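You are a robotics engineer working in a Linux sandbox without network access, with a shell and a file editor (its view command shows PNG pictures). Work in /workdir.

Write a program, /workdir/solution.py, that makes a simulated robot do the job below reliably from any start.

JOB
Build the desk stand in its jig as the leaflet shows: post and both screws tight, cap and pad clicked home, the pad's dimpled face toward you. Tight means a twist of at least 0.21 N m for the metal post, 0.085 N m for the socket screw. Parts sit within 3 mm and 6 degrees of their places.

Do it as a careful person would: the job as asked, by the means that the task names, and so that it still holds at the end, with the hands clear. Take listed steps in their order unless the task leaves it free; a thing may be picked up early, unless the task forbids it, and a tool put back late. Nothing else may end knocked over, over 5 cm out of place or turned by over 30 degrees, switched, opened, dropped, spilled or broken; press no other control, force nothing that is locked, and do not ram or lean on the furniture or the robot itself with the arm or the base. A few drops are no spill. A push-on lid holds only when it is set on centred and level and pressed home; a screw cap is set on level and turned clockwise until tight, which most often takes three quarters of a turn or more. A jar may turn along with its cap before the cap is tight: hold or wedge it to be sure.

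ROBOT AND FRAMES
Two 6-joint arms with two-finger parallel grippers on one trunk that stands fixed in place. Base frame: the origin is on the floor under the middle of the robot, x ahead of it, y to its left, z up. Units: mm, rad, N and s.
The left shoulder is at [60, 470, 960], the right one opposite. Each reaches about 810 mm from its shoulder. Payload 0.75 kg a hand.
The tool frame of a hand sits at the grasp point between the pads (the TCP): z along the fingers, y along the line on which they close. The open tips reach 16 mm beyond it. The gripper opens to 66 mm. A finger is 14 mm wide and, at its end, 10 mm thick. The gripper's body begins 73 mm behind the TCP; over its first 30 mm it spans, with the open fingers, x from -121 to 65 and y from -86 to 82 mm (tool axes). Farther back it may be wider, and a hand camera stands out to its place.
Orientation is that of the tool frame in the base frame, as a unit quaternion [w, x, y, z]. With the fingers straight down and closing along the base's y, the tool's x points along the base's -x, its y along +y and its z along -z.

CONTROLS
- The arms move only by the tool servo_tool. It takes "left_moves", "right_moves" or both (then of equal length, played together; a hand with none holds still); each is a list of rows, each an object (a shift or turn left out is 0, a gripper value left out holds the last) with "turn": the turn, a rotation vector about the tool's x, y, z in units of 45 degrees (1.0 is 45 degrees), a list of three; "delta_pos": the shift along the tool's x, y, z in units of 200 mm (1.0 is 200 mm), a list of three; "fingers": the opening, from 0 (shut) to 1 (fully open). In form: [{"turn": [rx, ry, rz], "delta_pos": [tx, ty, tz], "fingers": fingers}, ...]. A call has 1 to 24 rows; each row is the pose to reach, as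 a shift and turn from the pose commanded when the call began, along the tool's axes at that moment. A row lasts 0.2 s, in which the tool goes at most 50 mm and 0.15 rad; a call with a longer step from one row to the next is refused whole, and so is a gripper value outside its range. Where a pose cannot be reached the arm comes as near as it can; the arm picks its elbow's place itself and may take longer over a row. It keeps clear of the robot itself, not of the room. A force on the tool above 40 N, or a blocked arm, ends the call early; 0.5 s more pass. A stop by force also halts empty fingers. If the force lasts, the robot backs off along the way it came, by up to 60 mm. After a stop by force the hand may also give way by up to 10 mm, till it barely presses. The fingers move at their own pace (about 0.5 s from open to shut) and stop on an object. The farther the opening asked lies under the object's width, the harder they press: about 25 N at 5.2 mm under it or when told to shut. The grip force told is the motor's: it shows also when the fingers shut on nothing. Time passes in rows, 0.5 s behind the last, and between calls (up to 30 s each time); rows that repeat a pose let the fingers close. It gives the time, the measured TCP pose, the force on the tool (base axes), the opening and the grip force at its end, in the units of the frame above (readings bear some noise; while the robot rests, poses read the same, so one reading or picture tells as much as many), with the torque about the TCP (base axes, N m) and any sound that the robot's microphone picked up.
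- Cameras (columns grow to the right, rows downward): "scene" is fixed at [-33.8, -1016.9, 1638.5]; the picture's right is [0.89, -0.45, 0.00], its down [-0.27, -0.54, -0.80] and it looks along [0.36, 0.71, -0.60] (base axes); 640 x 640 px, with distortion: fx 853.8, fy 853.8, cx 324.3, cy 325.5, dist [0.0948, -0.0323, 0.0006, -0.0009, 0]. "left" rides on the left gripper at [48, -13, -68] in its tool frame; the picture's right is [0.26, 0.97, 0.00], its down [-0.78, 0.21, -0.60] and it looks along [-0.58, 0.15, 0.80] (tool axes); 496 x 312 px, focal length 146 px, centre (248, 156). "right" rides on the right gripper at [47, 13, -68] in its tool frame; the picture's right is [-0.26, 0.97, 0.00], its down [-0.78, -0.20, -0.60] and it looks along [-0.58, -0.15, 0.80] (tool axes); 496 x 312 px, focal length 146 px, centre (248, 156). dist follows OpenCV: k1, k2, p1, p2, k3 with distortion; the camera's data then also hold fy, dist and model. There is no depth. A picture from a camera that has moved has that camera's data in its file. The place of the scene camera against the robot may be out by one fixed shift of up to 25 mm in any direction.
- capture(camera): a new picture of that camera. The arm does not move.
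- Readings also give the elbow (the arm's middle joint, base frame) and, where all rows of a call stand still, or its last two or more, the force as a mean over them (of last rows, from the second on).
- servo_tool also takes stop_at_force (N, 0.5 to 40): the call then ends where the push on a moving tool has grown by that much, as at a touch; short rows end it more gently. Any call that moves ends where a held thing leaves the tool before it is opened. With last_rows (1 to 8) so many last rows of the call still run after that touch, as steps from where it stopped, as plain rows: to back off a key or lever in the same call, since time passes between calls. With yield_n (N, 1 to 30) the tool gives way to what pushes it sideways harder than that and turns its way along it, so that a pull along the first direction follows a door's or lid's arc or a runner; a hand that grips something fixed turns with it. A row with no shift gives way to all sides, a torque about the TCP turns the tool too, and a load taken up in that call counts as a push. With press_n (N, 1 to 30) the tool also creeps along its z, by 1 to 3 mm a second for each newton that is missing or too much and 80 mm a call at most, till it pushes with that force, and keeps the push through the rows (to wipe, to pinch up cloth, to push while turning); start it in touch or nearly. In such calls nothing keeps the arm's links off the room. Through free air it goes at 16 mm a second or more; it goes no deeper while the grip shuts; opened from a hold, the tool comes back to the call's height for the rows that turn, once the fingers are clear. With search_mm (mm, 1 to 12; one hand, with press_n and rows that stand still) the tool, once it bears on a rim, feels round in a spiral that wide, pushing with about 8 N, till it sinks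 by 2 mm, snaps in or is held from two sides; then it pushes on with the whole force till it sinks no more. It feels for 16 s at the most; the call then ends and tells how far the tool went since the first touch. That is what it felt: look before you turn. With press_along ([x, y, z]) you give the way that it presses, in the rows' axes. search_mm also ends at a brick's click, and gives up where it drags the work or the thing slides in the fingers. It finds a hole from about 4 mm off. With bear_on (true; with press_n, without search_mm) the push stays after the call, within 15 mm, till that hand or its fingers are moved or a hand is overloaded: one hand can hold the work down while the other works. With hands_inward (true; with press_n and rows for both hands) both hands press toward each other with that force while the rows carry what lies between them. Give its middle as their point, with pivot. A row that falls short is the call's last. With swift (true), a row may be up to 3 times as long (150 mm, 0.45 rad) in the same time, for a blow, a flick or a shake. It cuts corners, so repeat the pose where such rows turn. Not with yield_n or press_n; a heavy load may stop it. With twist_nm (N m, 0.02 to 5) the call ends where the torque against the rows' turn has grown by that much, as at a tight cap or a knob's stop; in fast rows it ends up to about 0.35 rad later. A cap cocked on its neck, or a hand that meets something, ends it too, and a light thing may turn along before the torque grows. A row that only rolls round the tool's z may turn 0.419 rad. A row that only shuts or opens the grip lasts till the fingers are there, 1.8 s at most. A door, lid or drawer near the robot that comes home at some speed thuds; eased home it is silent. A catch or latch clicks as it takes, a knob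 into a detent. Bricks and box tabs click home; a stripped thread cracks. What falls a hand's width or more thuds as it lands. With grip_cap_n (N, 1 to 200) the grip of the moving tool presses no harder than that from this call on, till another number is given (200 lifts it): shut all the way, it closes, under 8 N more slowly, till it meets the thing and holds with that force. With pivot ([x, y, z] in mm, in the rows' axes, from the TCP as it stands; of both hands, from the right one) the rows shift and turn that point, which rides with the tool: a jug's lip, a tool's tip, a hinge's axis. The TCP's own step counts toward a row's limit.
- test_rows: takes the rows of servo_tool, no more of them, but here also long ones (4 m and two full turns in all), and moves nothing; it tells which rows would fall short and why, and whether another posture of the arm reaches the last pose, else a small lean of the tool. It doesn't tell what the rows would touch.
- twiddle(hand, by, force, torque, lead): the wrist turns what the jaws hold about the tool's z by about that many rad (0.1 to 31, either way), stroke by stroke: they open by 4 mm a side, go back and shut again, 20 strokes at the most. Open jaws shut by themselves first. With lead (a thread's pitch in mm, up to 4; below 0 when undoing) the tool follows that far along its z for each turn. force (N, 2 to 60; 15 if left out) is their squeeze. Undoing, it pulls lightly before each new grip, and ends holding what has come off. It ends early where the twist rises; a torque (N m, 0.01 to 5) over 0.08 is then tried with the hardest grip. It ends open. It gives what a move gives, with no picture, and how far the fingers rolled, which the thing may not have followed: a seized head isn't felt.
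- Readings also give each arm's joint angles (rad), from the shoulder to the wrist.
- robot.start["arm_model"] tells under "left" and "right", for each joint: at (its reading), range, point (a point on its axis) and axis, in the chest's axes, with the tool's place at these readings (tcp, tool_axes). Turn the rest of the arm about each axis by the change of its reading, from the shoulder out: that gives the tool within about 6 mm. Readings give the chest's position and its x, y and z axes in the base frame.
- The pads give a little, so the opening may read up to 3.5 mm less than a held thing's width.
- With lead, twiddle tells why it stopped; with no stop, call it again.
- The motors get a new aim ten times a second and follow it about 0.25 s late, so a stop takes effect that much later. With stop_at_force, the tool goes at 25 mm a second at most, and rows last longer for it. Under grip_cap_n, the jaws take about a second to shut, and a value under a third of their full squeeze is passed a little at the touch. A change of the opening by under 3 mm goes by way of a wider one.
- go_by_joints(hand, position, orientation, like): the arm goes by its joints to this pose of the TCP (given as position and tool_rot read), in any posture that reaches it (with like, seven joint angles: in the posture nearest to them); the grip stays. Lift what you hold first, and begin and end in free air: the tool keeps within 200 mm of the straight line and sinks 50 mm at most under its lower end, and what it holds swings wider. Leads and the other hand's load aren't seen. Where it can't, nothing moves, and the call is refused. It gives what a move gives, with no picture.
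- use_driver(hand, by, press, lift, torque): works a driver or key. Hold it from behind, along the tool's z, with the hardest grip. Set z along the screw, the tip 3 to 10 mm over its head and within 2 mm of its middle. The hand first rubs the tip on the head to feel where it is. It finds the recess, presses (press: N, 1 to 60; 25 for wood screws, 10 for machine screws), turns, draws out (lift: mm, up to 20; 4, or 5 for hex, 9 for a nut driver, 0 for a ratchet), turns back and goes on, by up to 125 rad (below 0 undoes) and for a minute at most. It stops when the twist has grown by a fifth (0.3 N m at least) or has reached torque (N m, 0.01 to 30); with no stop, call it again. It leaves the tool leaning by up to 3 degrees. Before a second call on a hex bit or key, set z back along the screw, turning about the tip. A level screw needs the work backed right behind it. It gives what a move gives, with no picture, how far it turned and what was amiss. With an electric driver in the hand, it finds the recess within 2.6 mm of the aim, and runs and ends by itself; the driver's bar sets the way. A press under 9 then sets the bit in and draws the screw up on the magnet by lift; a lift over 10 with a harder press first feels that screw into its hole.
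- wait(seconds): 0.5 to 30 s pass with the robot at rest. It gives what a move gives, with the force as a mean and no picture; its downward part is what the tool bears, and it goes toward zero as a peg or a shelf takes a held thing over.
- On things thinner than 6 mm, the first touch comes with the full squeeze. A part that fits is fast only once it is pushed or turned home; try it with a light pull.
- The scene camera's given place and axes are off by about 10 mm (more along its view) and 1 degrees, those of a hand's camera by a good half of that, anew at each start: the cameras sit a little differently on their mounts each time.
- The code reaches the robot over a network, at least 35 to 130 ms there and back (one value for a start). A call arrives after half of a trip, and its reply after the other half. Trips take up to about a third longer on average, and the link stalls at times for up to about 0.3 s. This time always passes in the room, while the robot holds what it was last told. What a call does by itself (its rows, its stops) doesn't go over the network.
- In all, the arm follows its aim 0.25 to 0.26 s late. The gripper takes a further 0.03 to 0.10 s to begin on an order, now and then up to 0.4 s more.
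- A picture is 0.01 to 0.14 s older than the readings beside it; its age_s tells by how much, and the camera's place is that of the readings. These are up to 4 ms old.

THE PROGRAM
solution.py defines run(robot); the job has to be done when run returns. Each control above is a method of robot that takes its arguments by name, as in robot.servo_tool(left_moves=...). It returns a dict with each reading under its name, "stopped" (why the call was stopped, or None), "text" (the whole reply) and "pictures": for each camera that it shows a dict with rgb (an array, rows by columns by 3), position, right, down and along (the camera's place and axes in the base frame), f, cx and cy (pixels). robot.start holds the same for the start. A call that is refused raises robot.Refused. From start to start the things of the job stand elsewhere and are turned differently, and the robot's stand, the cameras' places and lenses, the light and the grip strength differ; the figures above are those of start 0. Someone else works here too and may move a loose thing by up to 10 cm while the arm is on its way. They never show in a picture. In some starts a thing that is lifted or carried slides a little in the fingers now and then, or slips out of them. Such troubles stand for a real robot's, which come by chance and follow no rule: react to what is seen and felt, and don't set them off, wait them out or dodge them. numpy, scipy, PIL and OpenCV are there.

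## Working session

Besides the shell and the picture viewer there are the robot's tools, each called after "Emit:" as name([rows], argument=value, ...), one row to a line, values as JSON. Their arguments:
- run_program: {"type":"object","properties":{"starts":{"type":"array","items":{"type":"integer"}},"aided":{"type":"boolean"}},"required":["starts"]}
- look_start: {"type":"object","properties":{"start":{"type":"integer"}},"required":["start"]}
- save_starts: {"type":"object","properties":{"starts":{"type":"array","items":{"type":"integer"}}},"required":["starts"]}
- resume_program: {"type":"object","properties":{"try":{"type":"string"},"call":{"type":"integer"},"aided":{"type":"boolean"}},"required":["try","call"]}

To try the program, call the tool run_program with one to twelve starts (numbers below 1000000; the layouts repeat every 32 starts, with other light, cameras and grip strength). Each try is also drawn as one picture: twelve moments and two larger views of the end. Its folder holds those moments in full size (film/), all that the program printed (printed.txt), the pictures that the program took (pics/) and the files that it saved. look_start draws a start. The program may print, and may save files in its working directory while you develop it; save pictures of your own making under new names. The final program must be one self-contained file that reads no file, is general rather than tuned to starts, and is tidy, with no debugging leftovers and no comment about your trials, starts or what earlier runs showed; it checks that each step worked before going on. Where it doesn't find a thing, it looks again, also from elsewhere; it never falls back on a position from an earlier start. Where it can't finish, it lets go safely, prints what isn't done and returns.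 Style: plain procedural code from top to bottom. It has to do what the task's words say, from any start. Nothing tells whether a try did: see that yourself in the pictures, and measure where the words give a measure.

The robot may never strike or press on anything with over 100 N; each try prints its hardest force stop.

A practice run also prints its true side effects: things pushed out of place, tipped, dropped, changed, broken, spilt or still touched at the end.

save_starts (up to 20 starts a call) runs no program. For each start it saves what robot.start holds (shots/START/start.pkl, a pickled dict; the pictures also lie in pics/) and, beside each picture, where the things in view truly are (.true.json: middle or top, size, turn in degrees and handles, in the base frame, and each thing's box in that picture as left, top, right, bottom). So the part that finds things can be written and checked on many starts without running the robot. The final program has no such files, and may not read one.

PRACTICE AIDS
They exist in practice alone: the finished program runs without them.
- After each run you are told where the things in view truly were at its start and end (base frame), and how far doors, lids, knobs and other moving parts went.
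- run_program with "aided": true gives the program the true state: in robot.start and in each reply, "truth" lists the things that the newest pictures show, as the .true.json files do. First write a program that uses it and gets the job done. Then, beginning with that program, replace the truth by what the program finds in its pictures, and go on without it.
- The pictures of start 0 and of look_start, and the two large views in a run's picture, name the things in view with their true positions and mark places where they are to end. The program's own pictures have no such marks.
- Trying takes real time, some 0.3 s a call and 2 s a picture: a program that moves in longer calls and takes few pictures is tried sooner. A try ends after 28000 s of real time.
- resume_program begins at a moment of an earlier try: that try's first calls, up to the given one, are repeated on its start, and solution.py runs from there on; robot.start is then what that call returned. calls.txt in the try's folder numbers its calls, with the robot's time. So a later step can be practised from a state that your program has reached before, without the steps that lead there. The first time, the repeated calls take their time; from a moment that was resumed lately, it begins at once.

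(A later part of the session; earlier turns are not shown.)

```bash
cd /workdir && cat src/p3*.py src/p4*.py | head -c 29500
```

```text
# ---------------------------------------------------------------- seeing

def project(view, points):
    """Pixels of points given in the camera's frame."""
    return view['f'] * points[..., :2] / np.maximum(points[..., 2:], 1) + view['centre']


def sample(image, pixels, way=cv2.INTER_LINEAR):
    pixels = pixels.astype(np.float32)
    return cv2.remap(image, pixels[..., 0], pixels[..., 1], way, borderMode=cv2.BORDER_REPLICATE)


def finger_points(points, side, gap):
    return (points + [0, gap / 2, 0]) * [1, side, 1]


def view_from(hand, picture):
    """A picture made ready for matching: its gradients, its thin edges and the pixels free of the fingers."""
    view = {'hand': hand, 'rgb': picture['rgb'], 'gap': gap_of(hand), 'f': picture['f'],
            'centre': np.array([picture['cx'], picture['cy']]) - .5,
            'joints': joints_at(hand, camera_reading(picture) @ invert(state['mount'][hand]), state['joints'][hand], .07 * DEG)}
    smooth = cv2.GaussianBlur(255 * (picture['rgb'].astype(np.float32) / 255) ** .8, (0, 0), .7)
    gx, gy = cv2.Sobel(smooth, -1, 1, 0) / 8, cv2.Sobel(smooth, -1, 0, 1) / 8
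    view['gradient'] = [(100 * g).astype(np.int16) for g in (gx, gy)]
    double = np.dstack([(gx * gx - gy * gy).mean(2), 2 * (gx * gy).mean(2)])
    strength, angle = np.hypot(double[..., 0], double[..., 1]) ** .5, np.arctan2(double[..., 1], double[..., 0]) / 2
    grid, step = np.dstack(np.mgrid[:angle.shape[0], :angle.shape[1]][::-1]), np.dstack([np.cos(angle), np.sin(angle)])
    ridge = (strength > 2) & (strength >= sample(strength, grid + step)) & (strength >= sample(strength, grid - step))
    covered = np.zeros(angle.shape, np.uint8)
    for side in (-1, 1):
        for half in (FINGER_BLADE, FINGER_ROOT):
            hull = project(view, apply(invert(camera_seat(hand)), finger_points(half, side, view['gap'])))
            cv2.fillConvexPoly(covered, cv2.convexHull(hull.round().astype(np.int32)), 1)
    view['free'] = cv2.dilate(covered, np.ones((5, 5))) == 0
    view['edges'] = (double * (view['free'] * ridge / (strength * (strength + 8) + 1e-6))[..., None]).astype(np.float32)
    return view


def snapshot(hand):
    view = view_from(hand, state['robot'].capture(camera=hand)['pictures'][hand])
    set_joints(hand, view['joints'])
    return view


def finger_outline(view, seat):
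    """Pixels along the clear edges of the open fingers, their outward normals, and which are the long ones."""
    pixels, normals, long = [], [], []
    for side in (-1, 1):
        near = side == SIDE[view['hand']]
        for k, edge in enumerate(FINGER_EDGES):
            if near and k == 3:
                continue
            a, b, inner = apply(invert(seat), finger_points(edge, side, view['gap']))
            share = (.25 if near else .6) if k == 4 else 1
            line = project(view, a + np.outer(np.linspace(0, share, 16 if k else 4), b - a))
            normal = (line[-1] - line[0])[::-1] * [-1, 1] / np.linalg.norm(line[-1] - line[0])
            pixels.append(line)
            normals += [normal * np.sign(normal @ (line[0] - project(view, inner)))] * len(line)
            long += [k < 3] * len(line)
    return np.vstack(pixels), np.array(normals), np.array(long)


def seat_camera(view):
    """Finds how the camera sits on its hand from the outline of the fingers."""
    hand = view['hand']
    grey = cv2.GaussianBlur(view['rgb'].astype(np.float32).mean(2), (0, 0), .6)
    flat = cv2.GaussianBlur(np.clip(grey, 30, 90), (0, 0), 2)
    place = frame(p=MOUNT[hand][:3, 3])

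    def outline(d):
        return finger_outline(view, place @ from_twist(d) @ invert(place) @ MOUNT[hand])

    def contrast(d):
        pixels, normals, long = outline(d)
        return (sample(flat, (pixels + 4 * normals)[None, long]) - sample(flat, (pixels - 4 * normals)[None, long])).mean()

    d = np.zeros(6)
    for step, n in ((4, 3), (2, 1), (1, 1)):
        d = max((d + np.r_[shift * step, 0, 0, 0] for shift in np.mgrid[-n:n + 1, -n:n + 1, -n:n + 1].reshape(3, -1).T), key=contrast)
    prior = np.diag(ARM_SPREAD[-6:] ** -2.)
    for reach in (7, 5, 4, 3, 3, 2, 2):
        pixels, normals, _ = outline(d)
        steps = np.arange(-reach - 1, reach + 1.01, .25)
        profile = sample(grey, pixels[:, None] + steps[:, None] * normals[:, None])
        rise, steps = profile[:, 4:] - profile[:, :-4], steps[2:-2]
        merit = rise * (sample(grey, pixels[:, None] + (steps[:, None] - 3) * normals[:, None]) < 80)
        best = merit.argmax(1)
        peak = np.maximum(rise - rise[np.arange(len(best)), best, None] / 2, 0) * (abs(steps - steps[best, None]) < 2.1)
        offset = (peak * steps).sum(1) / (peak.sum(1) + 1e-9)
        inside = ((pixels > 5) & (pixels < np.array(grey.shape[::-1]) - 6)).all(1)
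        weight = inside * (merit.max(1) > 12) / (1 + (3 * offset / reach) ** 2) ** 2
        H = np.array([((outline(d + 1e-4 * e)[0] - pixels) * normals).sum(1) / 1e-4 for e in np.eye(6)]).T
        information = H.T @ (H * weight[:, None])
        d = d + np.linalg.solve(information + prior, H.T @ (weight * offset) - prior @ d)
    state['errors'][hand][-6:] = d
    state['cov'][np.ix_(SLOT[hand][-6:], SLOT[hand][-6:])] = (
        np.linalg.inv(information + prior) + np.diag(spread(.3, .4, .1, .1) ** 2))


def visible_edges(view, camera, name, pose, margin=2.):
    """The edge points of a thing that the view shows: points, their directions and their weights."""
    solids, (middle, radius) = SHAPES[kind_of(name)], BALL[kind_of(name)]
    seen = invert(camera) @ pose
    eye = invert(seen)[:3, 3]
    distance = np.linalg.norm(eye - middle)
    step = max(1.2, distance / 75, radius / 40)
    points, ways = edge_points(solids, eye, step)
    ahead = apply(seen, points)
    pixels = project(view, ahead)
    keep = (ahead[:, 2] > 20) & ((pixels > 4) & (pixels < np.array(view['free'].shape[::-1]) - 5)).all(1)
    keep[keep] = view['free'][tuple(pixels[keep].round().astype(int).T[::-1])]
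    keep[keep] = ~hidden(solids, points[keep], eye, -.15)
    for other in things:
        if other != name and keep.any():
            into = invert(pose_of(other)) @ pose
            other_middle, other_radius = BALL[kind_of(other)]
            way = apply(invert(into), other_middle) - eye
            along = np.clip(way @ (middle - eye) / distance ** 2, 0, 1)
            if np.linalg.norm(way - along * (middle - eye)) < other_radius + radius:
                grow = margin if {things[other]['on'], things.get(name, {}).get('on')} & set(HANDS) else -.15
                keep[keep] = ~hidden(SHAPES[kind_of(other)], apply(into, points[keep]), apply(into, eye), grow)
    points, ways = points[keep], ways[keep]
    length = np.linalg.norm(project(view, apply(seen, points + step * ways)) - pixels[keep], axis=1)
    return points, ways, np.minimum(length / 1.8, 1)


def edge_layout(view, seen, points, ways):
    """Pixels and normals of edge points, and how the pixels move with a twist of the thing."""
    ahead = apply(seen, points)
    pixels = project(view, ahead)
    lens = np.zeros((len(points), 2, 3))
    lens[:, 0, 0] = lens[:, 1, 1] = 1
    lens[:, :, 2] = -ahead[:, :2] / ahead[:, 2:]
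    lens = (lens * view['f'] / ahead[:, 2, None, None]) @ seen[:3, :3]
    along = np.einsum('nij,nj->ni', lens, ways)
    normals = along[:, ::-1] * [-1, 1] / (np.linalg.norm(along, axis=1, keepdims=True) + 1e-9)
    return pixels, normals, np.concatenate([lens, np.cross(points[:, None], lens)], axis=2)


def doubled(normals):
    return np.stack([normals[..., 0] ** 2 - normals[..., 1] ** 2, 2 * normals[..., 0] * normals[..., 1]], axis=-1)


def widened(edges, blur):
    edges = cv2.GaussianBlur(edges, (0, 0), blur) * (2.5 * blur)
    return edges / np.maximum(1, np.hypot(edges[..., :1], edges[..., 1:]))


def edge_offsets(view, pixels, normals, width):
    """How far along its normal the nearest fitting edge lies from each pixel, and how clear it is."""
    steps = np.arange(-np.ceil(5 * width + 2), np.ceil(5 * width + 2) + 1) / 2
    gx, gy = (sample(g, pixels[:, None] + steps[:, None] * normals[:, None], cv2.INTER_CUBIC) / 100 for g in view['gradient'])
    nx, ny = normals[:, 0, None, None], normals[:, 1, None, None]
    along, across = np.sqrt(((gx * nx + gy * ny) ** 2).mean(2)), np.sqrt(((gy * nx - gx * ny) ** 2).mean(2))
    middle = along[:, 1:-1]
    peak = (middle > along[:, :-2]) & (middle >= along[:, 2:]) & (across[:, 1:-1] < .6 * middle) & (middle > 2)
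    merit = peak * middle / (middle + 20) * np.exp(-.5 * (steps[1:-1] / (width + .4)) ** 2)
    best, rows = merit.argmax(1), np.arange(len(pixels))
    a, b, c = (along[rows, best + k] for k in range(3))
    return steps[best + 1] + .25 * (a - c) / np.minimum(a - 2 * b + c, -1e-6), peak[rows, best] * b / (b + 8)


def search(view, seen, edges, cov):
    """The twist, within the doubt, that lays the edge points best on the picture's edges."""
    random = state['random']
    points, ways, weights = (e[::len(edges[0]) // 130 + 1] for e in edges)
    pixels, normals, motion = edge_layout(view, seen, points, ways)
    values, vectors = np.linalg.eigh(cov)
    root = vectors * np.sqrt(np.maximum(values, 0))
    effect = np.einsum('ni,nij->nj', normals, motion) @ root * np.sqrt(weights / weights.sum())[:, None]
    _, sizes, basis = np.linalg.svd(effect, full_matrices=False)
    root, sizes = (root @ basis.T)[:, sizes > .5], sizes[sizes > .5]
    if not len(sizes):
        return np.zeros(6)
    count = int(np.clip(30 * np.prod(np.maximum(sizes, 1)), 200, 3000))
    trials = random.normal(0, 1.3, (count, len(sizes)))
    blur = np.clip(sizes[0] / 4, 1.2, 4)
    for _ in range(4):
        moved = pixels + (motion.reshape(-1, 6) @ root @ trials.T).T.reshape(len(trials), -1, 2)
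        fit = (sample(widened(view['edges'], blur), moved) * doubled(normals)).sum(2) @ weights / weights.sum()
        best = trials[np.argsort(.004 * (trials ** 2).sum(1) - fit)[:24]]
        trials = np.vstack([best] + [best + random.normal(0, 1, best.shape) * np.minimum(.7 * blur / sizes, .6) for _ in range(14)])
        blur = max(.9, .65 * blur)
    return root @ best[0]


def match(view, camera, name, pose, cov):
    """Fits a thing's edges to a view. Gives the twist to the fit, its information, its support and its size."""
    edges = visible_edges(view, camera, name, pose)
    if edges[2].sum() < 8:
        return None
    twist = search(view, invert(camera) @ pose, edges, cov)
    points, ways, weights = visible_edges(view, camera, name, pose @ from_twist(twist))
    if weights.sum() < 8:
        return None
    for width in (1.1, .9, .7, .6, .6):
        pixels, normals, motion = edge_layout(view, invert(camera) @ pose @ from_twist(twist), points, ways)
        offsets, clear = edge_offsets(view, pixels, normals, width)
        H = np.einsum('ni,nij->nj', normals, motion)
        weight = weights * clear / (1 + (offsets / (1.3 * width)) ** 2) ** 2
        information, pull = H.T @ (H * weight[:, None]), H.T @ (weight * (offsets + H @ twist))
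        twist = cov @ np.linalg.solve(np.eye(6) + 4 * information @ cov, 4 * pull)
    support = (weights * clear * np.exp(-.5 * (offsets / .8) ** 2)).sum() / weights.sum()
    measured = twist + np.linalg.solve(information + np.diag(spread(100, 100, 200, 200) ** -2.), pull - information @ twist)
    return {'twist': measured, 'fit': twist, 'information': information, 'support': support, 'size': weights.sum()}


def track(view, name, least=.25):
    """Refines a thing's pose, and the arm's errors, by a view. Gives the match, None where it isn't in view."""
    (camera, camera_J), (pose, J) = locate_camera(view['hand']), locate(name)
    middle, radius = BALL[kind_of(name)]
    way = apply(invert(pose), camera[:3, 3]) - middle
    distance = np.linalg.norm(way)
    if distance > 25 * radius or distance > 450 + radius or apply(invert(camera) @ pose, middle)[2] < -radius:
        return None
    J = adjoint(invert(pose)) @ (J - camera_J)
    # What the edge models themselves are good for: little doubt across the line of sight, more along it.
    slack = np.diag(spread(.15 + distance / 600, .15 + distance / 600, 30 / radius, 20 / radius) ** 2)
    slack[:3, :3] += np.outer(way, way) * ((.006 + .3 / (radius + 8)) * (3 if things[name]['on'] in HANDS else 1)) ** 2
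    slack = adjoint(frame(p=middle)) @ slack @ adjoint(frame(p=middle)).T
    found = match(view, camera, name, pose, J @ state['cov'] @ J.T + slack)
    if found and found['support'] > least:
        correct(J, np.linalg.solve(np.eye(6) + found['information'] @ slack, found['information']), found['twist'])
    return found


def support_of(view, name, least=.25):
    found = track(view, name, least) if name in things else None
    return found['support'] if found else 0.


def greys_at(view, name, points):
    """How light a view is at points of a thing; not a number where the fingers or the thing itself hide them."""
    seen = invert(locate_camera(view['hand'])[0]) @ pose_of(name)
    pixels = project(view, apply(seen, points))[None]
    shown = sample(np.pad(view['free'][1:-1, 1:-1], 1).astype(np.float32), pixels)[0] > .9
    shown &= ~hidden(SHAPES[kind_of(name)], points + .5 * UP, invert(seen)[:3, 3], 0)
    return np.where(shown, sample(view['rgb'], pixels)[0].mean(1), np.nan)


def find_tab(view):
    """Turns the foot to where a view shows its tab, dark between lighter flanks."""
    turns = np.arange(-180, 180, 1.) * DEG
    marks = np.array([(x, y, 3.5) for x in (-3, 3, -9.5, 9.5) for y in (-49, -53)])
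    greys = greys_at(view, 'foot', np.vstack([apply(at(yaw=turn), marks) for turn in turns])).reshape(len(turns), -1)
    tab, flank = greys[:, :4].max(1), greys[:, 4:].min(1)
    contrast = np.convolve(np.nan_to_num((flank - tab) / (flank + tab + 20)), np.ones(5) / 5, 'same')
    if contrast.max() > .2 and abs(turns[contrast.argmax()]) > 2.5 * DEG:
        things['foot']['pose'] = things['foot']['pose'] @ at(yaw=turns[contrast.argmax()])
        loosen('foot', spread(0, 0, 0, 1.5))


def is_pale(view, name):
    """Whether the ring of a nylon washer shows light against the dark parts."""
    greys = greys_at(view, name, np.array([apply(at(yaw=turn), np.array([8.8, 0, 2])) for turn in np.arange(0, 360, 10) * DEG]))
    return (greys > .45 * np.percentile(view['rgb'].mean(2)[view['free']], 90)).sum() > .7 * np.isfinite(greys).sum()


def track_all(view, name):
    """Tracks the fixtures, what is built and one more thing. Gives how well that one shows."""
    for other in (*FIXTURES, *state['built']):
        if other != name:
            support_of(view, other)
    support = support_of(view, name)
    if name == 'foot' and support > .25:
        find_tab(view)
    return support


def look(hand, name):
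    return track_all(snapshot(hand), name)


# ---------------------------------------------------------------- moving

REACH, SHOULDER_STOP = 594., 1.22
LEAN, ROLL = np.eye(6)[[1, 5]]
RUN_UP = np.array([.55, -.6, -.8, 0, 0, 1.2]) * DEG
STIFFNESS = .8
OVER_LOOSE = TABLE + 130
PINCH = np.array([3., 0., 10.])
FINGER_POINTS = np.vstack([np.linspace(a, b, 6) for a, b in (
    ((9, 0, 16.5), (22, 7, -55)), ((-2, 0, 16.5), (-23, 6, -46)), ((9, 6, 16.5), (19, 24, -28)), ((-2, 6, 16.5), (-19, 24, -28)),
    ((20, 30, -36), (22, 45, -60)), ((-20, 30, -36), (-22, 45, -60)), ((3, 12, 2), (0, 45, -60)))])
BODY_POINTS = np.array([(x, y, z) for xs, ys, zs in (
    ((-20, 0, 20), np.linspace(-86, 86, 9), (-73, -103)), ((42, 65), (-26, 0, 26), (-62, -90)),
    ((-45, -70, -95, -121), (-26, 0, 26), (-82, -130)), ((-36, 0, 36), (-36, 0, 36), (-130, -165, -200, -235)))
    for x in xs for y in ys for z in zs], float)
ARM_MARGINS = np.r_[np.zeros(2 * len(FINGER_POINTS)), np.full(len(BODY_POINTS), 6), np.full(8, 42)]


def order(control, **arguments):
    """Calls the robot. A part that slips out, or an arm that is stopped, ends the step at hand."""
    reply = getattr(state['robot'], control)(**arguments)
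    state['sounds'] += reply.get('heard') or ''
    if reply['stopped']:
        state['command'] = dict.fromkeys(HANDS)
    if control != 'go_by_joints' or reply['stopped']:
        take_reply(reply)
        for hand in HANDS:
            name = held_by(hand)
            if name and (gap_of(hand) < things[name]['width'] - 5.5 or 'left the tool' in (reply['stopped'] or '')):
                lose(name, True)
                raise RuntimeError('the ' + name + ' slipped out')
    if reply['stopped']:
        raise RuntimeError('an arm was stopped')
    return reply


def lose(name, dropped):
    state['lost'][name], state['dropped'] = pose_of(name), name if dropped else None
    del things[name]


def tool_pose(point, heading, tilt=0.):
    """The tool pinching at a point, its camera looking along a heading, its fingers tilted that way."""
    return frame(rot_z(heading) @ rot_y(-tilt) @ DOWN, point) @ frame(p=-PINCH)


def raised(T, height):
    return frame(T[:3, :3], T[:3, 3] + height * UP)


def within_reach(hand, T, reach=REACH):
    """The pose, drawn toward the shoulder at its own height as far as the arm needs."""
    T = T.copy()
    for _ in range(200):
        if stretch(hand, T) <= reach and joints_for(hand, T)[1] < SHOULDER_STOP:
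            break
        inward = (SHOULDER[hand] - T[:3, 3] + WRIST * T[:3, 2])[:2]
        T[:2, 3] += 2 * inward / np.linalg.norm(inward)
    return T


def readings_for(hand, T):
    """The joint readings at which the tool truly is at T."""
    q = joints_for(hand, T)
    return q - error_basis(hand, q) @ state['errors'][hand][:-6]


def leg(hand, start, end, pace):
    """Poses along a straight line, turning as the joints would, a row apart."""
    q0, q1 = joints_for(hand, start), joints_for(hand, end)
    count = int(1 + max(np.linalg.norm(end[:3, 3] - start[:3, 3]) / pace, abs(q1 - q0).max() / .13))
    return [frame(chain(hand, q0 + s * (q1 - q0))[0][:3, :3], start[:3, 3] + s * (end[:3, 3] - start[:3, 3]))
            for s in np.arange(1, count + 1) / count]


def friction(q):
    """A joint rests at its command plus a lag, give or take a band. Gives both; the shoulder's grow with its load."""
    links = chain('left', q)[3]
    shoulder = .58 * np.hypot(*(links[0] + links[1])[:2])
    return np.array([0, .25 + shoulder, .55, 0, 0, 0]) * DEG, np.array([.15, shoulder, .3, .15, .25, .28]) * DEG


def at_ease(hand):
    """The command that leaves every joint where it is, in the middle of its band."""
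    return state['joints'][hand] - friction(state['joints'][hand])[0]


def swing(hand, *aims):
    """Commands the joints to aims that are close by, and lets them come to rest."""
    for aim in aims:
        T = within_reach(hand, chain(hand, aim)[0], REACH + 6)
        order('go_by_joints', hand=hand, position=T[:3, 3].tolist(), like=list(state['reply'][hand + '_joint angles']),
              orientation=np.roll(Rotation.from_matrix(T[:3, :3]).as_quat(), 1).tolist())
        state['command'][hand] = T
    order('wait', seconds=.5)


def steer(hand, aims, gap=None):
    """Commands the joints through a list of aims."""
    if state['command'][hand] is None:
        swing(hand, at_ease(hand))
    poses = [state['command'][hand]]
    for q in aims:
        T = within_reach(hand, chain(hand, q)[0], REACH + 5)
        start, step = poses[-1], to_twist(invert(poses[-1]) @ T)
        turn = .41 if abs(step[:5]).max() < 1e-7 else .147
        count = int(1 + max(np.linalg.norm(step[:3]) / 49, np.linalg.norm(step[3:]) / turn))
        poses += [start @ from_twist(step * (k + 1) / count) for k in range(count)]
    state['command'][hand] = None
    while len(poses) > 1:
        shifts = [to_twist(invert(poses[0]) @ T) for T in poses[1:25]]
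        count = next((k + 1 for k, d in enumerate(shifts) if np.linalg.norm(d[3:]) > 2.7), len(shifts))
        rows = [{'delta_pos': (d[:3] / 200).tolist(), 'turn': (d[3:] / (45 * DEG)).tolist()} for d in shifts[:count]]
        if gap is not None:
            rows[0]['fingers'] = gap / OPENING
        if 'out of reach' in order('servo_tool', **{hand + '_moves': rows})['text']:
            return swing(hand, at_ease(hand))
        del poses[:count]
    state['command'][hand] = poses[0]


def move(hand, *goals, pace=40., gap=None):
    """Takes the tool through true poses along straight lines, easing into the last."""
    poses = [pose_of(hand)]
    for goal in goals:
        poses += leg(hand, poses[-1], goal, pace)
    path = [readings_for(hand, T) for T in poses]
    path[-1:] = [path[-1] + share * (path[-2] - path[-1]) for share in (.35, .1, 0, 0, 0)]
    aims, edge = [], np.zeros(6)
    for before, q in zip(path, path[1:]):
        lag, band = friction(q)
        edge = np.clip(edge + 8 * (q - before), -band, band)
        aims.append(q - lag + edge)
    steer(hand, aims, gap)
    if np.linalg.norm((pose_of(hand) - within_reach(hand, goals[-1], REACH + 5))[:3, 3]) > 18:
        swing(hand, at_ease(hand))
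        raise RuntimeError('the ' + hand + ' arm fell short')


def joint_effects(hand, point):
    """How a point that rides on the hand shifts and turns with each joint."""
    _, axes, points, _ = chain(hand, state['joints'][hand])
    return np.c_[np.cross(axes, point - points), axes].T


def miss_of(hand, goal, spot):
    return apply(goal, spot) - apply(pose_of(hand), spot)


def is_at(hand, goal, spot, side, height):
    miss = miss_of(hand, goal, spot)
    return np.hypot(*miss[:2]) < side and abs(miss[2]) < height and np.trace(goal[:3, :3].T @ pose_of(hand)[:3, :3]) > 2.9993


def settle(hand, goal, spot, side, height, tries):
    """Brings a spot on the tool to where the goal has it.

    Single joints stick and jump, but the same short run-up of all joints ends alike each time.
    So the run-up is repeated, its aim trimmed by the last miss.
    """
    J = joint_effects(hand, apply(pose_of(hand), spot))
    away = RUN_UP.copy()
    away[3:5] = np.clip(-np.linalg.lstsq(J[:2, 3:5], J[:2] @ RUN_UP, rcond=.01)[0], -3 * DEG, 3 * DEG)
    for attempt in range(tries):
        if is_at(hand, goal, spot, side, height):
            break
        q = readings_for(hand, at(*state['trim'][hand]) @ goal)
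        lag, band = friction(q)
        edge = np.sign(away) * band
        swing(hand, q - lag + away + edge, q - lag - edge)
        miss = miss_of(hand, goal, spot)
        state['trim'][hand] = np.clip(state['trim'][hand] + miss * (.85 if abs(miss).max() > 1 else .55), -5, 5)


def sink(hand, depth):
    """Lowers the shoulder's command by some mm; where the hand is held up, each mm presses with about 0.8 N. Gives the way gone."""
    tip = apply(pose_of(hand), PINCH)
    shoulder = joints_for(hand, state['command'][hand])[1] - depth / joint_effects(hand, tip)[2, 1]
    swing(hand, at_ease(hand) * (1 - LEAN) + shoulder * LEAN)
    return tip[2] - apply(pose_of(hand), PINCH)[2]


def glide(hand, goal):
    """Goes on to a pose a little farther down, where a part that is held fits closely."""
    q = readings_for(hand, at(*state['trim'][hand]) @ goal)
    lag, band = friction(q)
    edge = np.clip(4 * (q - state['joints'][hand]) / DEG, -1, 1)
    swing(hand, q - lag + band * edge, q - lag + band * np.maximum(edge, 2 * LEAN - 1))


def relax(hand):
    steer(hand, [at_ease(hand)])


def set_gap(hand, gap, force=200):
    order('servo_tool', grip_cap_n=force, **{hand + '_moves': [{'fingers': gap / OPENING}] * 2})


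def held_by(hand):
    return next((name for name, thing in things.items() if thing['on'] == hand), None)


def arm_points(hand, T, gap):
    """Points on the fingers, the gripper and the forearm."""
    elbow, wrist = chain(hand, joints_for(hand, T))[2][2:4]
    fingers = [finger_points(FINGER_POINTS, side, gap) for side in (-1, 1)]
    return np.vstack([apply(T, np.vstack(fingers + [BODY_POINTS])), np.linspace(wrist, elbow, 8)])


def room_round(points, but=()):
    """How far points stay from the known things."""
    room = np.full(points.shape[:-1], FREE)
    if 'leaflet' in state:
        local = apply(invert(state['leaflet']), points)
        room[local[..., 1] > -40] = clearance(BACKDROP, local[local[..., 1] > -40])
    for name in things:
        if name not in but:
            local, (middle, radius) = apply(invert(pose_of(name)), points), BALL[kind_of(name)]
            near = np.linalg.norm(local - middle, axis=-1) < radius + 60
            room[near] = np.minimum(room[near], clearance(SHAPES[kind_of(name)], local[near]))
    return room


def arm_room(hand, poses, gap, but=()):
    """For each pose, the room that is left between the arm and the things or the table."""
    points = np.array([arm_points(hand, T, gap) for T in poses])
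    room = np.minimum(room_round(points, but), points[..., 2] - TABLE + 4)
    return (room - ARM_MARGINS).min(1)


def joints_allow(hand, T):
    q = joints_for(hand, T)
    return stretch(hand, T) <= REACH and (q > JOINT_LOW).all() and (q < JOINT_HIGH).all()


def travel(hand, goal, gap=None):
    """Goes up, across as low as is clear of everything, and down to the goal."""
    start, load = pose_of(hand), held_by(hand)
    hanging = np.array([[0., 0., 17.]])
    if load:
        hanging = np.vstack([hanging, apply(things[load]['pose'], OUTLINE[kind_of(load)])])
    lowest = [apply(T, hanging)[:, 2].min() for T in (start, goal)]
    far = np.linalg.norm(goal[:2, 3] - start[:2, 3]) > 40 or np.trace(goal[:3, :3].T @ start[:3, :3]) < 2.9
    for level in np.arange(OVER_LOOSE if far else min(lowest), 1100, 20):
        over = [within_reach(hand, raised(T, max(0, level - low)), max(584, stretch(hand, T))) for T, low in zip((start, goal), lowest)]
        path = over[:1] + leg(hand, *over, 20)
        if (arm_room(hand, path, max(gap or 0, gap_of(hand)), [load]).min() > 6 * far
                and room_round(np.array([apply(T, hanging) for T in path]), [load]).min() > 6 + 8 * far):
            break
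    move(hand, *over, goal, gap=gap)


def park(hand):
    place = tool_pose((270, -SIDE[hand] * 470, 1040), 0)
    if np.linalg.norm(pose_of(hand)[:3, 3] - place[:3, 3]) > 60:
        travel(hand, place)
```

```bash
cd /workdir && cat src/p5*.py
```

```text
# ---------------------------------------------------------------- finding

CELL, SURE = 2., .36
GROUNDS = TABLE + np.array([0, 6, 8])
BENCH = (230, 810, -590, 430)
# Where the hands look from: x, y, heading and tilt in degrees.
STATIONS = {
    'right': [(340, -430, 0, 0), (340, -240, -20, 0), (340, -120, 30, 0), (340, 0, 0, 0), (440, -10, 35, 15), (440, -130, -10, 15),
              (520, -130, 20, 30), (440, -280, 20, 15), (540, -280, -15, 30), (640, -350, -25, 18), (650, -480, 25, 18),
              (550, -450, 0, 30), (440, -450, -20, 15)],
    'left': [(340, 340, 0, 0), (340, 190, 20, 0), (340, 60, -30, 0), (340, -30, 0, 0), (440, 0, -35, 15), (520, 50, -20, 30),
             (440, 130, 10, 15), (540, 180, 15, 30), (550, 330, 0, 30), (440, 320, -10, 15)]}
ANY_WAY = np.arange(0, 360, 7.5) * DEG
ACROSS = np.arange(-130, -49, 2.) * DEG
# How the tones (mat, dark, unlike all round it, and a constant) speak for a thing: on its top and round its foot.
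TONES = dict.fromkeys(('foot', 'dome', 'sleeve', 'collar', 'cap', 'holder', 'pad'), ((0, 1, 0, 0), (0, -1, 0, 0)))
TONES.update(dict.fromkeys(FIXTURES, ((-1, -1, 0, 1), (1, 0, 0, -1))))
TONES.update(dict.fromkeys(('post', 'weight', 'nylon', 'cup'), ((-1, -1, 0, 1), (0, -1, 0, 0))))
TONES.update(arm=((-1, 0, 0, 1), (1, 0, 0, -1)), screw=((0, 0, 3, 0), (0, -1, -1, 0)))


def recall(view):
    """Sets the arm's readings back to those of an earlier view and gives the camera's pose."""
    set_joints(view['hand'], view['joints'])
    return locate_camera(view['hand'])[0]


def tones_of(view):
    """For each pixel: how much it is mat, dark, and a small spot unlike its surroundings."""
    colour = cv2.GaussianBlur(view['rgb'].astype(np.float32), (0, 0), .6)
    green = (colour[..., 1] - colour[..., 0]) / (colour[..., 1] + 15)
    mat = view['free'] & (green > .25) & (colour[..., 1] > 70)
    mat_green, mat_light = (np.median(green[mat]), np.median(colour[mat, 1])) if mat.sum() > 300 else (.5, 160)
    dark = np.clip((.8 - colour[..., 1] / mat_light) / .25, 0, 1)
    usual = cv2.medianBlur(view['rgb'], 21)
    odd = np.clip(4 * abs(colour - usual).max(2) / (usual[..., 1] + mat_light / 4), 0, 1).astype(np.float32)
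    ends = [np.round(10 * np.array([np.cos(a), np.sin(a)])).astype(int) for a in np.arange(0, 180, 11.25) * DEG]
    strokes = [cv2.line(np.zeros((21, 21), np.uint8), (10 - end).tolist(), (10 + end).tolist(), 1) for end in ends]
    spot = odd - np.max([cv2.morphologyEx(odd, cv2.MORPH_OPEN, stroke) for stroke in strokes], axis=0)
    return np.dstack([np.clip(2 * green / mat_green - .6, 0, 1) * (1 - dark), dark, spot * (usual[..., 1] > .6 * mat_light),
                      view['free']]).astype(np.float32)


def unexplained(view):
    """What a view shows beyond the known things: tones, with the plates passing for mat, and the rays through both ends of each edge."""
    camera, tones, shown = recall(view), tones_of(view), np.ones(view['free'].shape, np.uint8)

    def paint(image, name, solid, value):
        ahead = apply(invert(camera) @ pose_of(name), outline_of([solid]))
        if (ahead[:, 2] > 15).any():
            cv2.fillConvexPoly(image, cv2.convexHull(project(view, ahead[ahead[:, 2] > 15]).round().astype(np.int32)), value)
        return image

    for name in FIXTURES if 'rack' in things else ():
        tones[..., 0] = paint(tones[..., 0].copy(), name, SHAPES[name][0], 1)
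    for name in things:
        for solid in SHAPES[kind_of(name)][name in FIXTURES:]:
            paint(shown, name, solid, 0)
    shown = cv2.erode(shown, np.ones((3, 3)))
    tones[..., 3] *= shown
    rows, columns = np.nonzero(view['edges'].any(2) * shown)
    double = view['edges'][rows, columns] @ [1, 1j]
    pixels = np.array([np.c_[columns - k * np.sin(np.angle(double) / 2), rows + k * np.cos(np.angle(double) / 2)] for k in (0, 1)])
    rays = np.dstack([(pixels - view['centre']) / view['f'], np.ones(pixels.shape[:2])]) @ camera[:3, :3].T
    return dict(view, camera=camera, tones=(255 * tones.clip(0, 1)).astype(np.uint8), strengths=abs(double),
                slopes=rays[..., :2] @ [1, 1j] / np.maximum(-rays[..., 2], .05))


def plan_views(views, box, blur):
    views = [unexplained(view) for view in views]
    return functools.cache(lambda height: plan_view(views, height, box, blur))


def plan_view(views, height, box, blur):
    """The views' edges, as doubled angles, and their tones, laid on a level plane and averaged."""
    xs, ys = np.arange(box[0], box[1], CELL), np.arange(box[2], box[3], CELL)
    grid = np.dstack([*np.meshgrid(xs, ys, indexing='ij'), np.full((len(xs), len(ys)), height)]).astype(np.float32)
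    edges, tones, cover = 0, 0, 1e-3
    for view in views:
        camera = view['camera']
        drop = np.float32(camera[2, 3] - height)
        start, end = camera[:2, 3] @ [1, 1j] + drop * view['slopes']
        i, j = ((start.real - box[0]) / CELL).round().astype(int), ((start.imag - box[2]) / CELL).round().astype(int)
        on = (i >= 0) & (i < len(xs)) & (j >= 0) & (j < len(ys))
        marks = (view['strengths'] * (end - start) ** 2 / (abs(end - start) * CELL + 1e-9))[on]
        laid = np.dstack([np.bincount((i * len(ys) + j)[on], part, grid.size // 3).reshape(grid.shape[:2])
                          for part in (marks.real, marks.imag)]).astype(np.float32)
        ahead = apply(invert(camera).astype(np.float32), grid)
        shown = cv2.remap(view['tones'], *project(view, ahead).astype(np.float32).transpose(2, 0, 1), cv2.INTER_LINEAR) / np.float32(255)
        weight = shown[..., 3:] * np.clip(drop / np.linalg.norm(ahead, axis=2, keepdims=True), 0, 1) ** 4
        edges, tones, cover = edges + weight * widened(laid, blur / CELL), tones + weight * shown[..., :3], cover + weight
    return np.dstack([edges / (cover + .1), tones / (cover + [0, 0, .15])]).astype(np.float16)


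@functools.cache
def template(kind, lying):
    """What a kind of thing shows in plan views: level edges with their weights, points on its top, points round its foot."""
    solids, radius, lie = SHAPES[kind], BALL[kind][1], LYING[kind] if lying else np.eye(4)
    points, ways = edge_points(solids, apply(invert(lie), FREE * UP), max(2., radius / 9))
    eyes = apply(invert(lie), np.array([(150 * np.cos(a), 150 * np.sin(a), 300) for a in np.arange(6) * 60 * DEG]))
    weights = np.mean([~hidden(solids, points, eye, -.15) for eye in eyes], axis=0) ** 2
    points, ways = apply(lie, points), ways @ lie[:3, :3].T
    keep = (weights > .1) & (abs(ways[:, 2]) < .5)
    span, heights = np.linspace(-radius - 7, radius + 7, 41), np.arange(.5, top_of(kind, lie))
    floor = np.c_[np.repeat(span, 41), np.tile(span, 41), np.zeros(41 * 41)] + middle_of(kind, lie) * [1, 1, 0]
    away = np.array([clearance(solids, apply(invert(lie), floor + height * UP)) for height in heights])
    tops = (floor + np.outer(((away < 0) * heights[:, None]).max(0) + .5, UP))[away.min(0) < -min(1, heights[-1] / 4)]
    around = floor[(away.min(0) > 3) & (away.min(0) < 5 + radius / 12)]
    return (points[keep], ways[keep] @ [1, 1j, 0], weights[keep] / weights[keep].sum(),
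            tops[::len(tops) // 25 + 1], around[::len(around) // 25 + 1])


def sightings(kind, plans, box, yaws, base=TABLE, count=4, lying=False):
    """The free places in a box where a kind of thing fits the plan views best: (merit, pose)."""
    points, ways, weights, tops, around = template(kind, lying)
    border, shape = int(2 * BALL[kind][1] / CELL) + 8, plans(TABLE).shape[:2]

    @functools.cache
    def padded(height, layer):
        plan = plans(height).astype(np.float32)
        image = plan[..., layer] if layer < 2 else plan[..., 2:] @ np.float32(TONES[kind][layer - 2][:3]) + TONES[kind][layer - 2][3]
        return np.pad(image, border)

    def add(merit, points, yaw, layer, shares):
        cells = (points @ rot_z(yaw).T / CELL).round().astype(int) + border
        for (i, j, _), height, share in zip(cells, np.round((base + points[:, 2]) / 3) * 3, np.broadcast_to(shares, len(points))):
            cv2.scaleAdd(padded(height, layer)[i:i + shape[0], j:j + shape[1]], share, merit, merit)

    best, best_yaw = np.full(shape, -1, np.float32), np.zeros(shape)
    for yaw in yaws:
        merit = np.zeros(shape, np.float32)
        double = weights * (ways * np.exp(1j * yaw)) ** 2
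        add(merit, points, yaw, 0, double.real)
        add(merit, points, yaw, 1, double.imag)
        add(merit, tops, yaw, 2, .3 / len(tops))
        add(merit, around, yaw, 3, .3 / len(around))
        best_yaw[merit > best] = yaw
        best = np.maximum(best, merit)
    best[cv2.blur(mat_in(plans), (border, border)) < .15] = -1
    found = []
    for _ in range(80):
        i, j = np.unravel_index(best.argmax(), shape)
        pose = at(box[0] + i * CELL, box[2] + j * CELL, base, best_yaw[i, j]) @ (LYING[kind] if lying else np.eye(4))
        if ground(middle_of(kind, pose)) == base and has_room(kind, pose):
            found.append((best[i, j], pose))
        cv2.circle(best, (int(j), int(i)), 7, -1, -1)
        if len(found) == count:
            break
    return found


def mat_in(plans):
    return plans(TABLE)[..., 2].astype(np.float32)


def ground(point):
    """The height of the table or of the plate that lies at a point."""
    for name in FIXTURES:
        plate = SHAPES[name][0]
        if name in things and clearance([plate], apply(invert(pose_of(name)), point) * [1, 1, 0]) < 1.5:
            return TABLE + plate[4]
    return TABLE


def grounded(name, pose):
    """The pose in which a part rests on the ground at its place."""
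    pose = levelled(name, pose)
    return raised(pose, ground(middle_of(name, pose)) - apply(pose, OUTLINE[kind_of(name)])[:, 2].min())


def has_room(name, pose):
    """Whether a thing at a pose stays clear of all other known things; a part may lie over a plate."""
    points = np.vstack([apply(pose, OUTLINE[kind_of(name)]), middle_of(name, pose)])
    points[:, 2] = np.maximum(points[:, 2], TABLE + (2.5 if name in FIXTURES else 9.5))
    return room_round(points, [name]).min() > -2


def refine(views, names, least=.3):
    for view in views:
        recall(view)
        for name in names:
            track(view, name, least)


def find_jig(views):
    box, found = (230, 620, -400, 220), []
    for view in views:
        if view['middling']:
            found += [(*best, recall(view)) for best in sightings('jig', plan_views([view], box, 5), box, ACROSS[::2], count=1)]
    _, pose, camera = max(found, key=lambda best: best[0])
    put('jig', None, pose, spread(20, .1, .1, 5))
    refine(sorted(views, key=lambda view: np.linalg.norm(recall(view)[:2, 3] - camera[:2, 3])), ['jig'], .35)


def find_fixtures(plans):
    find_leaflet(mat_in(plans))
    for name in FIXTURES[1:]:
        put(name, None, sightings(name, plans, BENCH, ACROSS, count=1)[0][1], spread(4, .1, .1, 2))


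def find_leaflet(mat):
    cells, found = np.dstack(np.mgrid[-125:126, -125:126, :1][..., 0]) * CELL, []
    for yaw in np.arange(-105, -74) * DEG:
        local = cells @ rot_z(yaw)
        away = clearance([block(0, 50, -1, 1, 420, 100)], local)
        inside, rim = away < 0, (away > 0) & (away < 12) & (local[..., 1] < 30)
        merit = cv2.filter2D(mat, -1, rim / rim.sum() - inside / inside.sum())
        i, j = np.unravel_index(merit.argmax(), merit.shape)
        found.append((merit[i, j], at(BENCH[0] + i * CELL, BENCH[2] + j * CELL, TABLE, yaw)))
    state['leaflet'] = max(found, key=lambda best: best[0])[1]


def backing(name, pose, views, doubt=(2.5, 5)):
    """How well the nearest views bear out a part at a pose, give or take a doubt."""
    supports = []
    for view in sorted(views, key=lambda view: np.linalg.norm(recall(view)[:3, 3] - pose[:3, 3])):
        found = match(view, recall(view), name, pose, shift_doubt(name, pose, *doubt))
        supports += [found['support']] if found else []
        if len(supports) == 4:
            break
    return sum(supports) / max(len(supports), min(len(views), 2))


def likely_poses(name, views, plans, box, fallen=False):
    """The places where the views show a loose part, from the best on."""
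    kind = kind_of(name)
    things.pop(name, None)
    counts = (10, 3, 5) if kind == 'screw' else (4, 2, 2) if fallen else (4,)
    found = [best for lying in {False, fallen and kind in LYING} for base, count in zip(GROUNDS, counts)
             for best in sightings(kind, plans, box, [0] if kind in ROUND and not lying else ANY_WAY, base, count, lying)]
    poses = []
    for merit, pose in sorted(found, key=lambda best: -best[0] - 1.5 * backing(name, best[1], views)):
        if all(np.linalg.norm((middle_of(name, pose) - middle_of(name, other))[:2]) > 12 for other in poses):
            poses.append(pose)
    return poses


def tour(hand, stations, heights):
    """Takes a view from each station, at the first of some heights that is free."""
    park(OTHER[hand])
    views = []
    for x, y, heading, tilt in stations:
        poses = [within_reach(hand, tool_pose((x, y, height), heading * DEG, tilt * DEG), 584) for height in heights]
        for T in [T for T in poses if can_be_at(hand, T)][:1]:
            travel(hand, T, gap=OPENING)
            views.append(dict(snapshot(hand), middling=x < 400 and abs(y) < 130))
            track_all(views[-1], None)
    return views


def can_be_at(hand, T):
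    return joints_allow(hand, T) and arm_room(hand, [T], OPENING)[0] > 8


def peek(point, aside):
    """Takes a hand to a close look at a point, from aside by an angle. Gives that view in a list, or no view."""
    choices = []
    for hand, turn, tilt, back in itertools.product(HANDS, np.arange(-120, 121, 30) * DEG, np.arange(0, 49, 12) * DEG, (25, 50, 80, 120)):
        out = point - SHOULDER[hand]
        cost = back / 25 + (tilt / .5) ** 2 + ((turn - aside) / .5) ** 2 + np.linalg.norm(out) / 100
        choices.append((cost, hand, tool_pose(point, np.arctan2(out[1], out[0]) + turn, tilt) @ at(z=-back)))
    for cost, hand, T in sorted(choices, key=lambda choice: choice[0]):
        if can_be_at(hand, T) and room_round(np.linspace(apply(T, MOUNT[hand][:3, 3]), point, 20)[:-4]).min() > 0:
            park(OTHER[hand])
            travel(hand, T, gap=OPENING)
            view = snapshot(hand)
            track_all(view, None)
            return [view]
    return []


def lies_like(name, pose):
    """A pose, and for a part that can fall over the ways it may stand or lie at that place."""
    if kind_of(name) not in LYING:
        return [pose]
    middle = middle_of(name, pose)
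    place = at(*middle[:2], ground(middle))
    return [pose, place] + [place @ at(yaw=yaw) @ LYING[kind_of(name)] for yaw in ANY_WAY[::4]]


def seen_close(name, guesses, height=.1):
    """Looks closely from two sides at a place where a part may be in one of some poses. Keeps the pose that the views bear out."""
    point = np.r_[middle_of(name, guesses[0])[:2], max(top_of(name, pose) for pose in guesses)]
    views = peek(point, -.6) + peek(point, .6)
    if views:
        pose = max(guesses, key=lambda pose: backing(name, pose, views, (4, 10, height)))
        low = abs(grounded(name, pose) - pose)[2, 3] < 9 and height < 1
        put_loose(name, pose, 3 if low else height)
        refine(views, [name])
        if low:
            put_loose(name, grounded(name, pose_of(name)))
            refine(views, [name])
        if backing(name, pose_of(name), views, (1, 2, height)) < SURE or low and not has_room(name, pose_of(name)):
            del things[name]
    take_reply(state['reply'])
    return name in things


def survey():
    """Looks over the bench with both hands and finds everything on it."""
    things.clear()
    views = [view for hand in HANDS for view in tour(hand, STATIONS[hand], [975])]
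    find_things(views)
    take_reply(state['reply'])


def find_things(views):
    find_jig(views)
    find_fixtures(plan_views(views, BENCH, 2.5))
    refine(views, FIXTURES, .35)
    put('pad', 'rack', at(z=9), spread(1.5, .3, 1, 1.5))
    for k, number in enumerate('12'):
        put('weight' + number, 'tray', at(-47.5 + 95 * k, 0, 16), spread(.6, .2, .1, 0))
        put('nylon' + number, 'board', at(BOARD_POSTS[k], 0, 16), spread(.4, .2, .1, 0))
        put('cup' + number, 'board', at(BOARD_POSTS[k + 2], 0, 16), spread(.5, .2, .1, 0))
    plans = plan_views(views, BENCH, 2)
    for name in ('dome', 'foot', 'sleeve', 'post', 'collar', 'cap', 'arm', 'holder'):
        for pose in likely_poses(name, views, plans, BENCH)[:1]:
            put_loose(name, pose)
    refine(views, list(things))
    plans = plan_views(views, BENCH, 1.6)
    for name, pose in zip(SCREWS, likely_poses(SCREWS[0], views, plans, BENCH)):
        put_loose(name, pose)
    state['mat'] = mat_in(plans)
```

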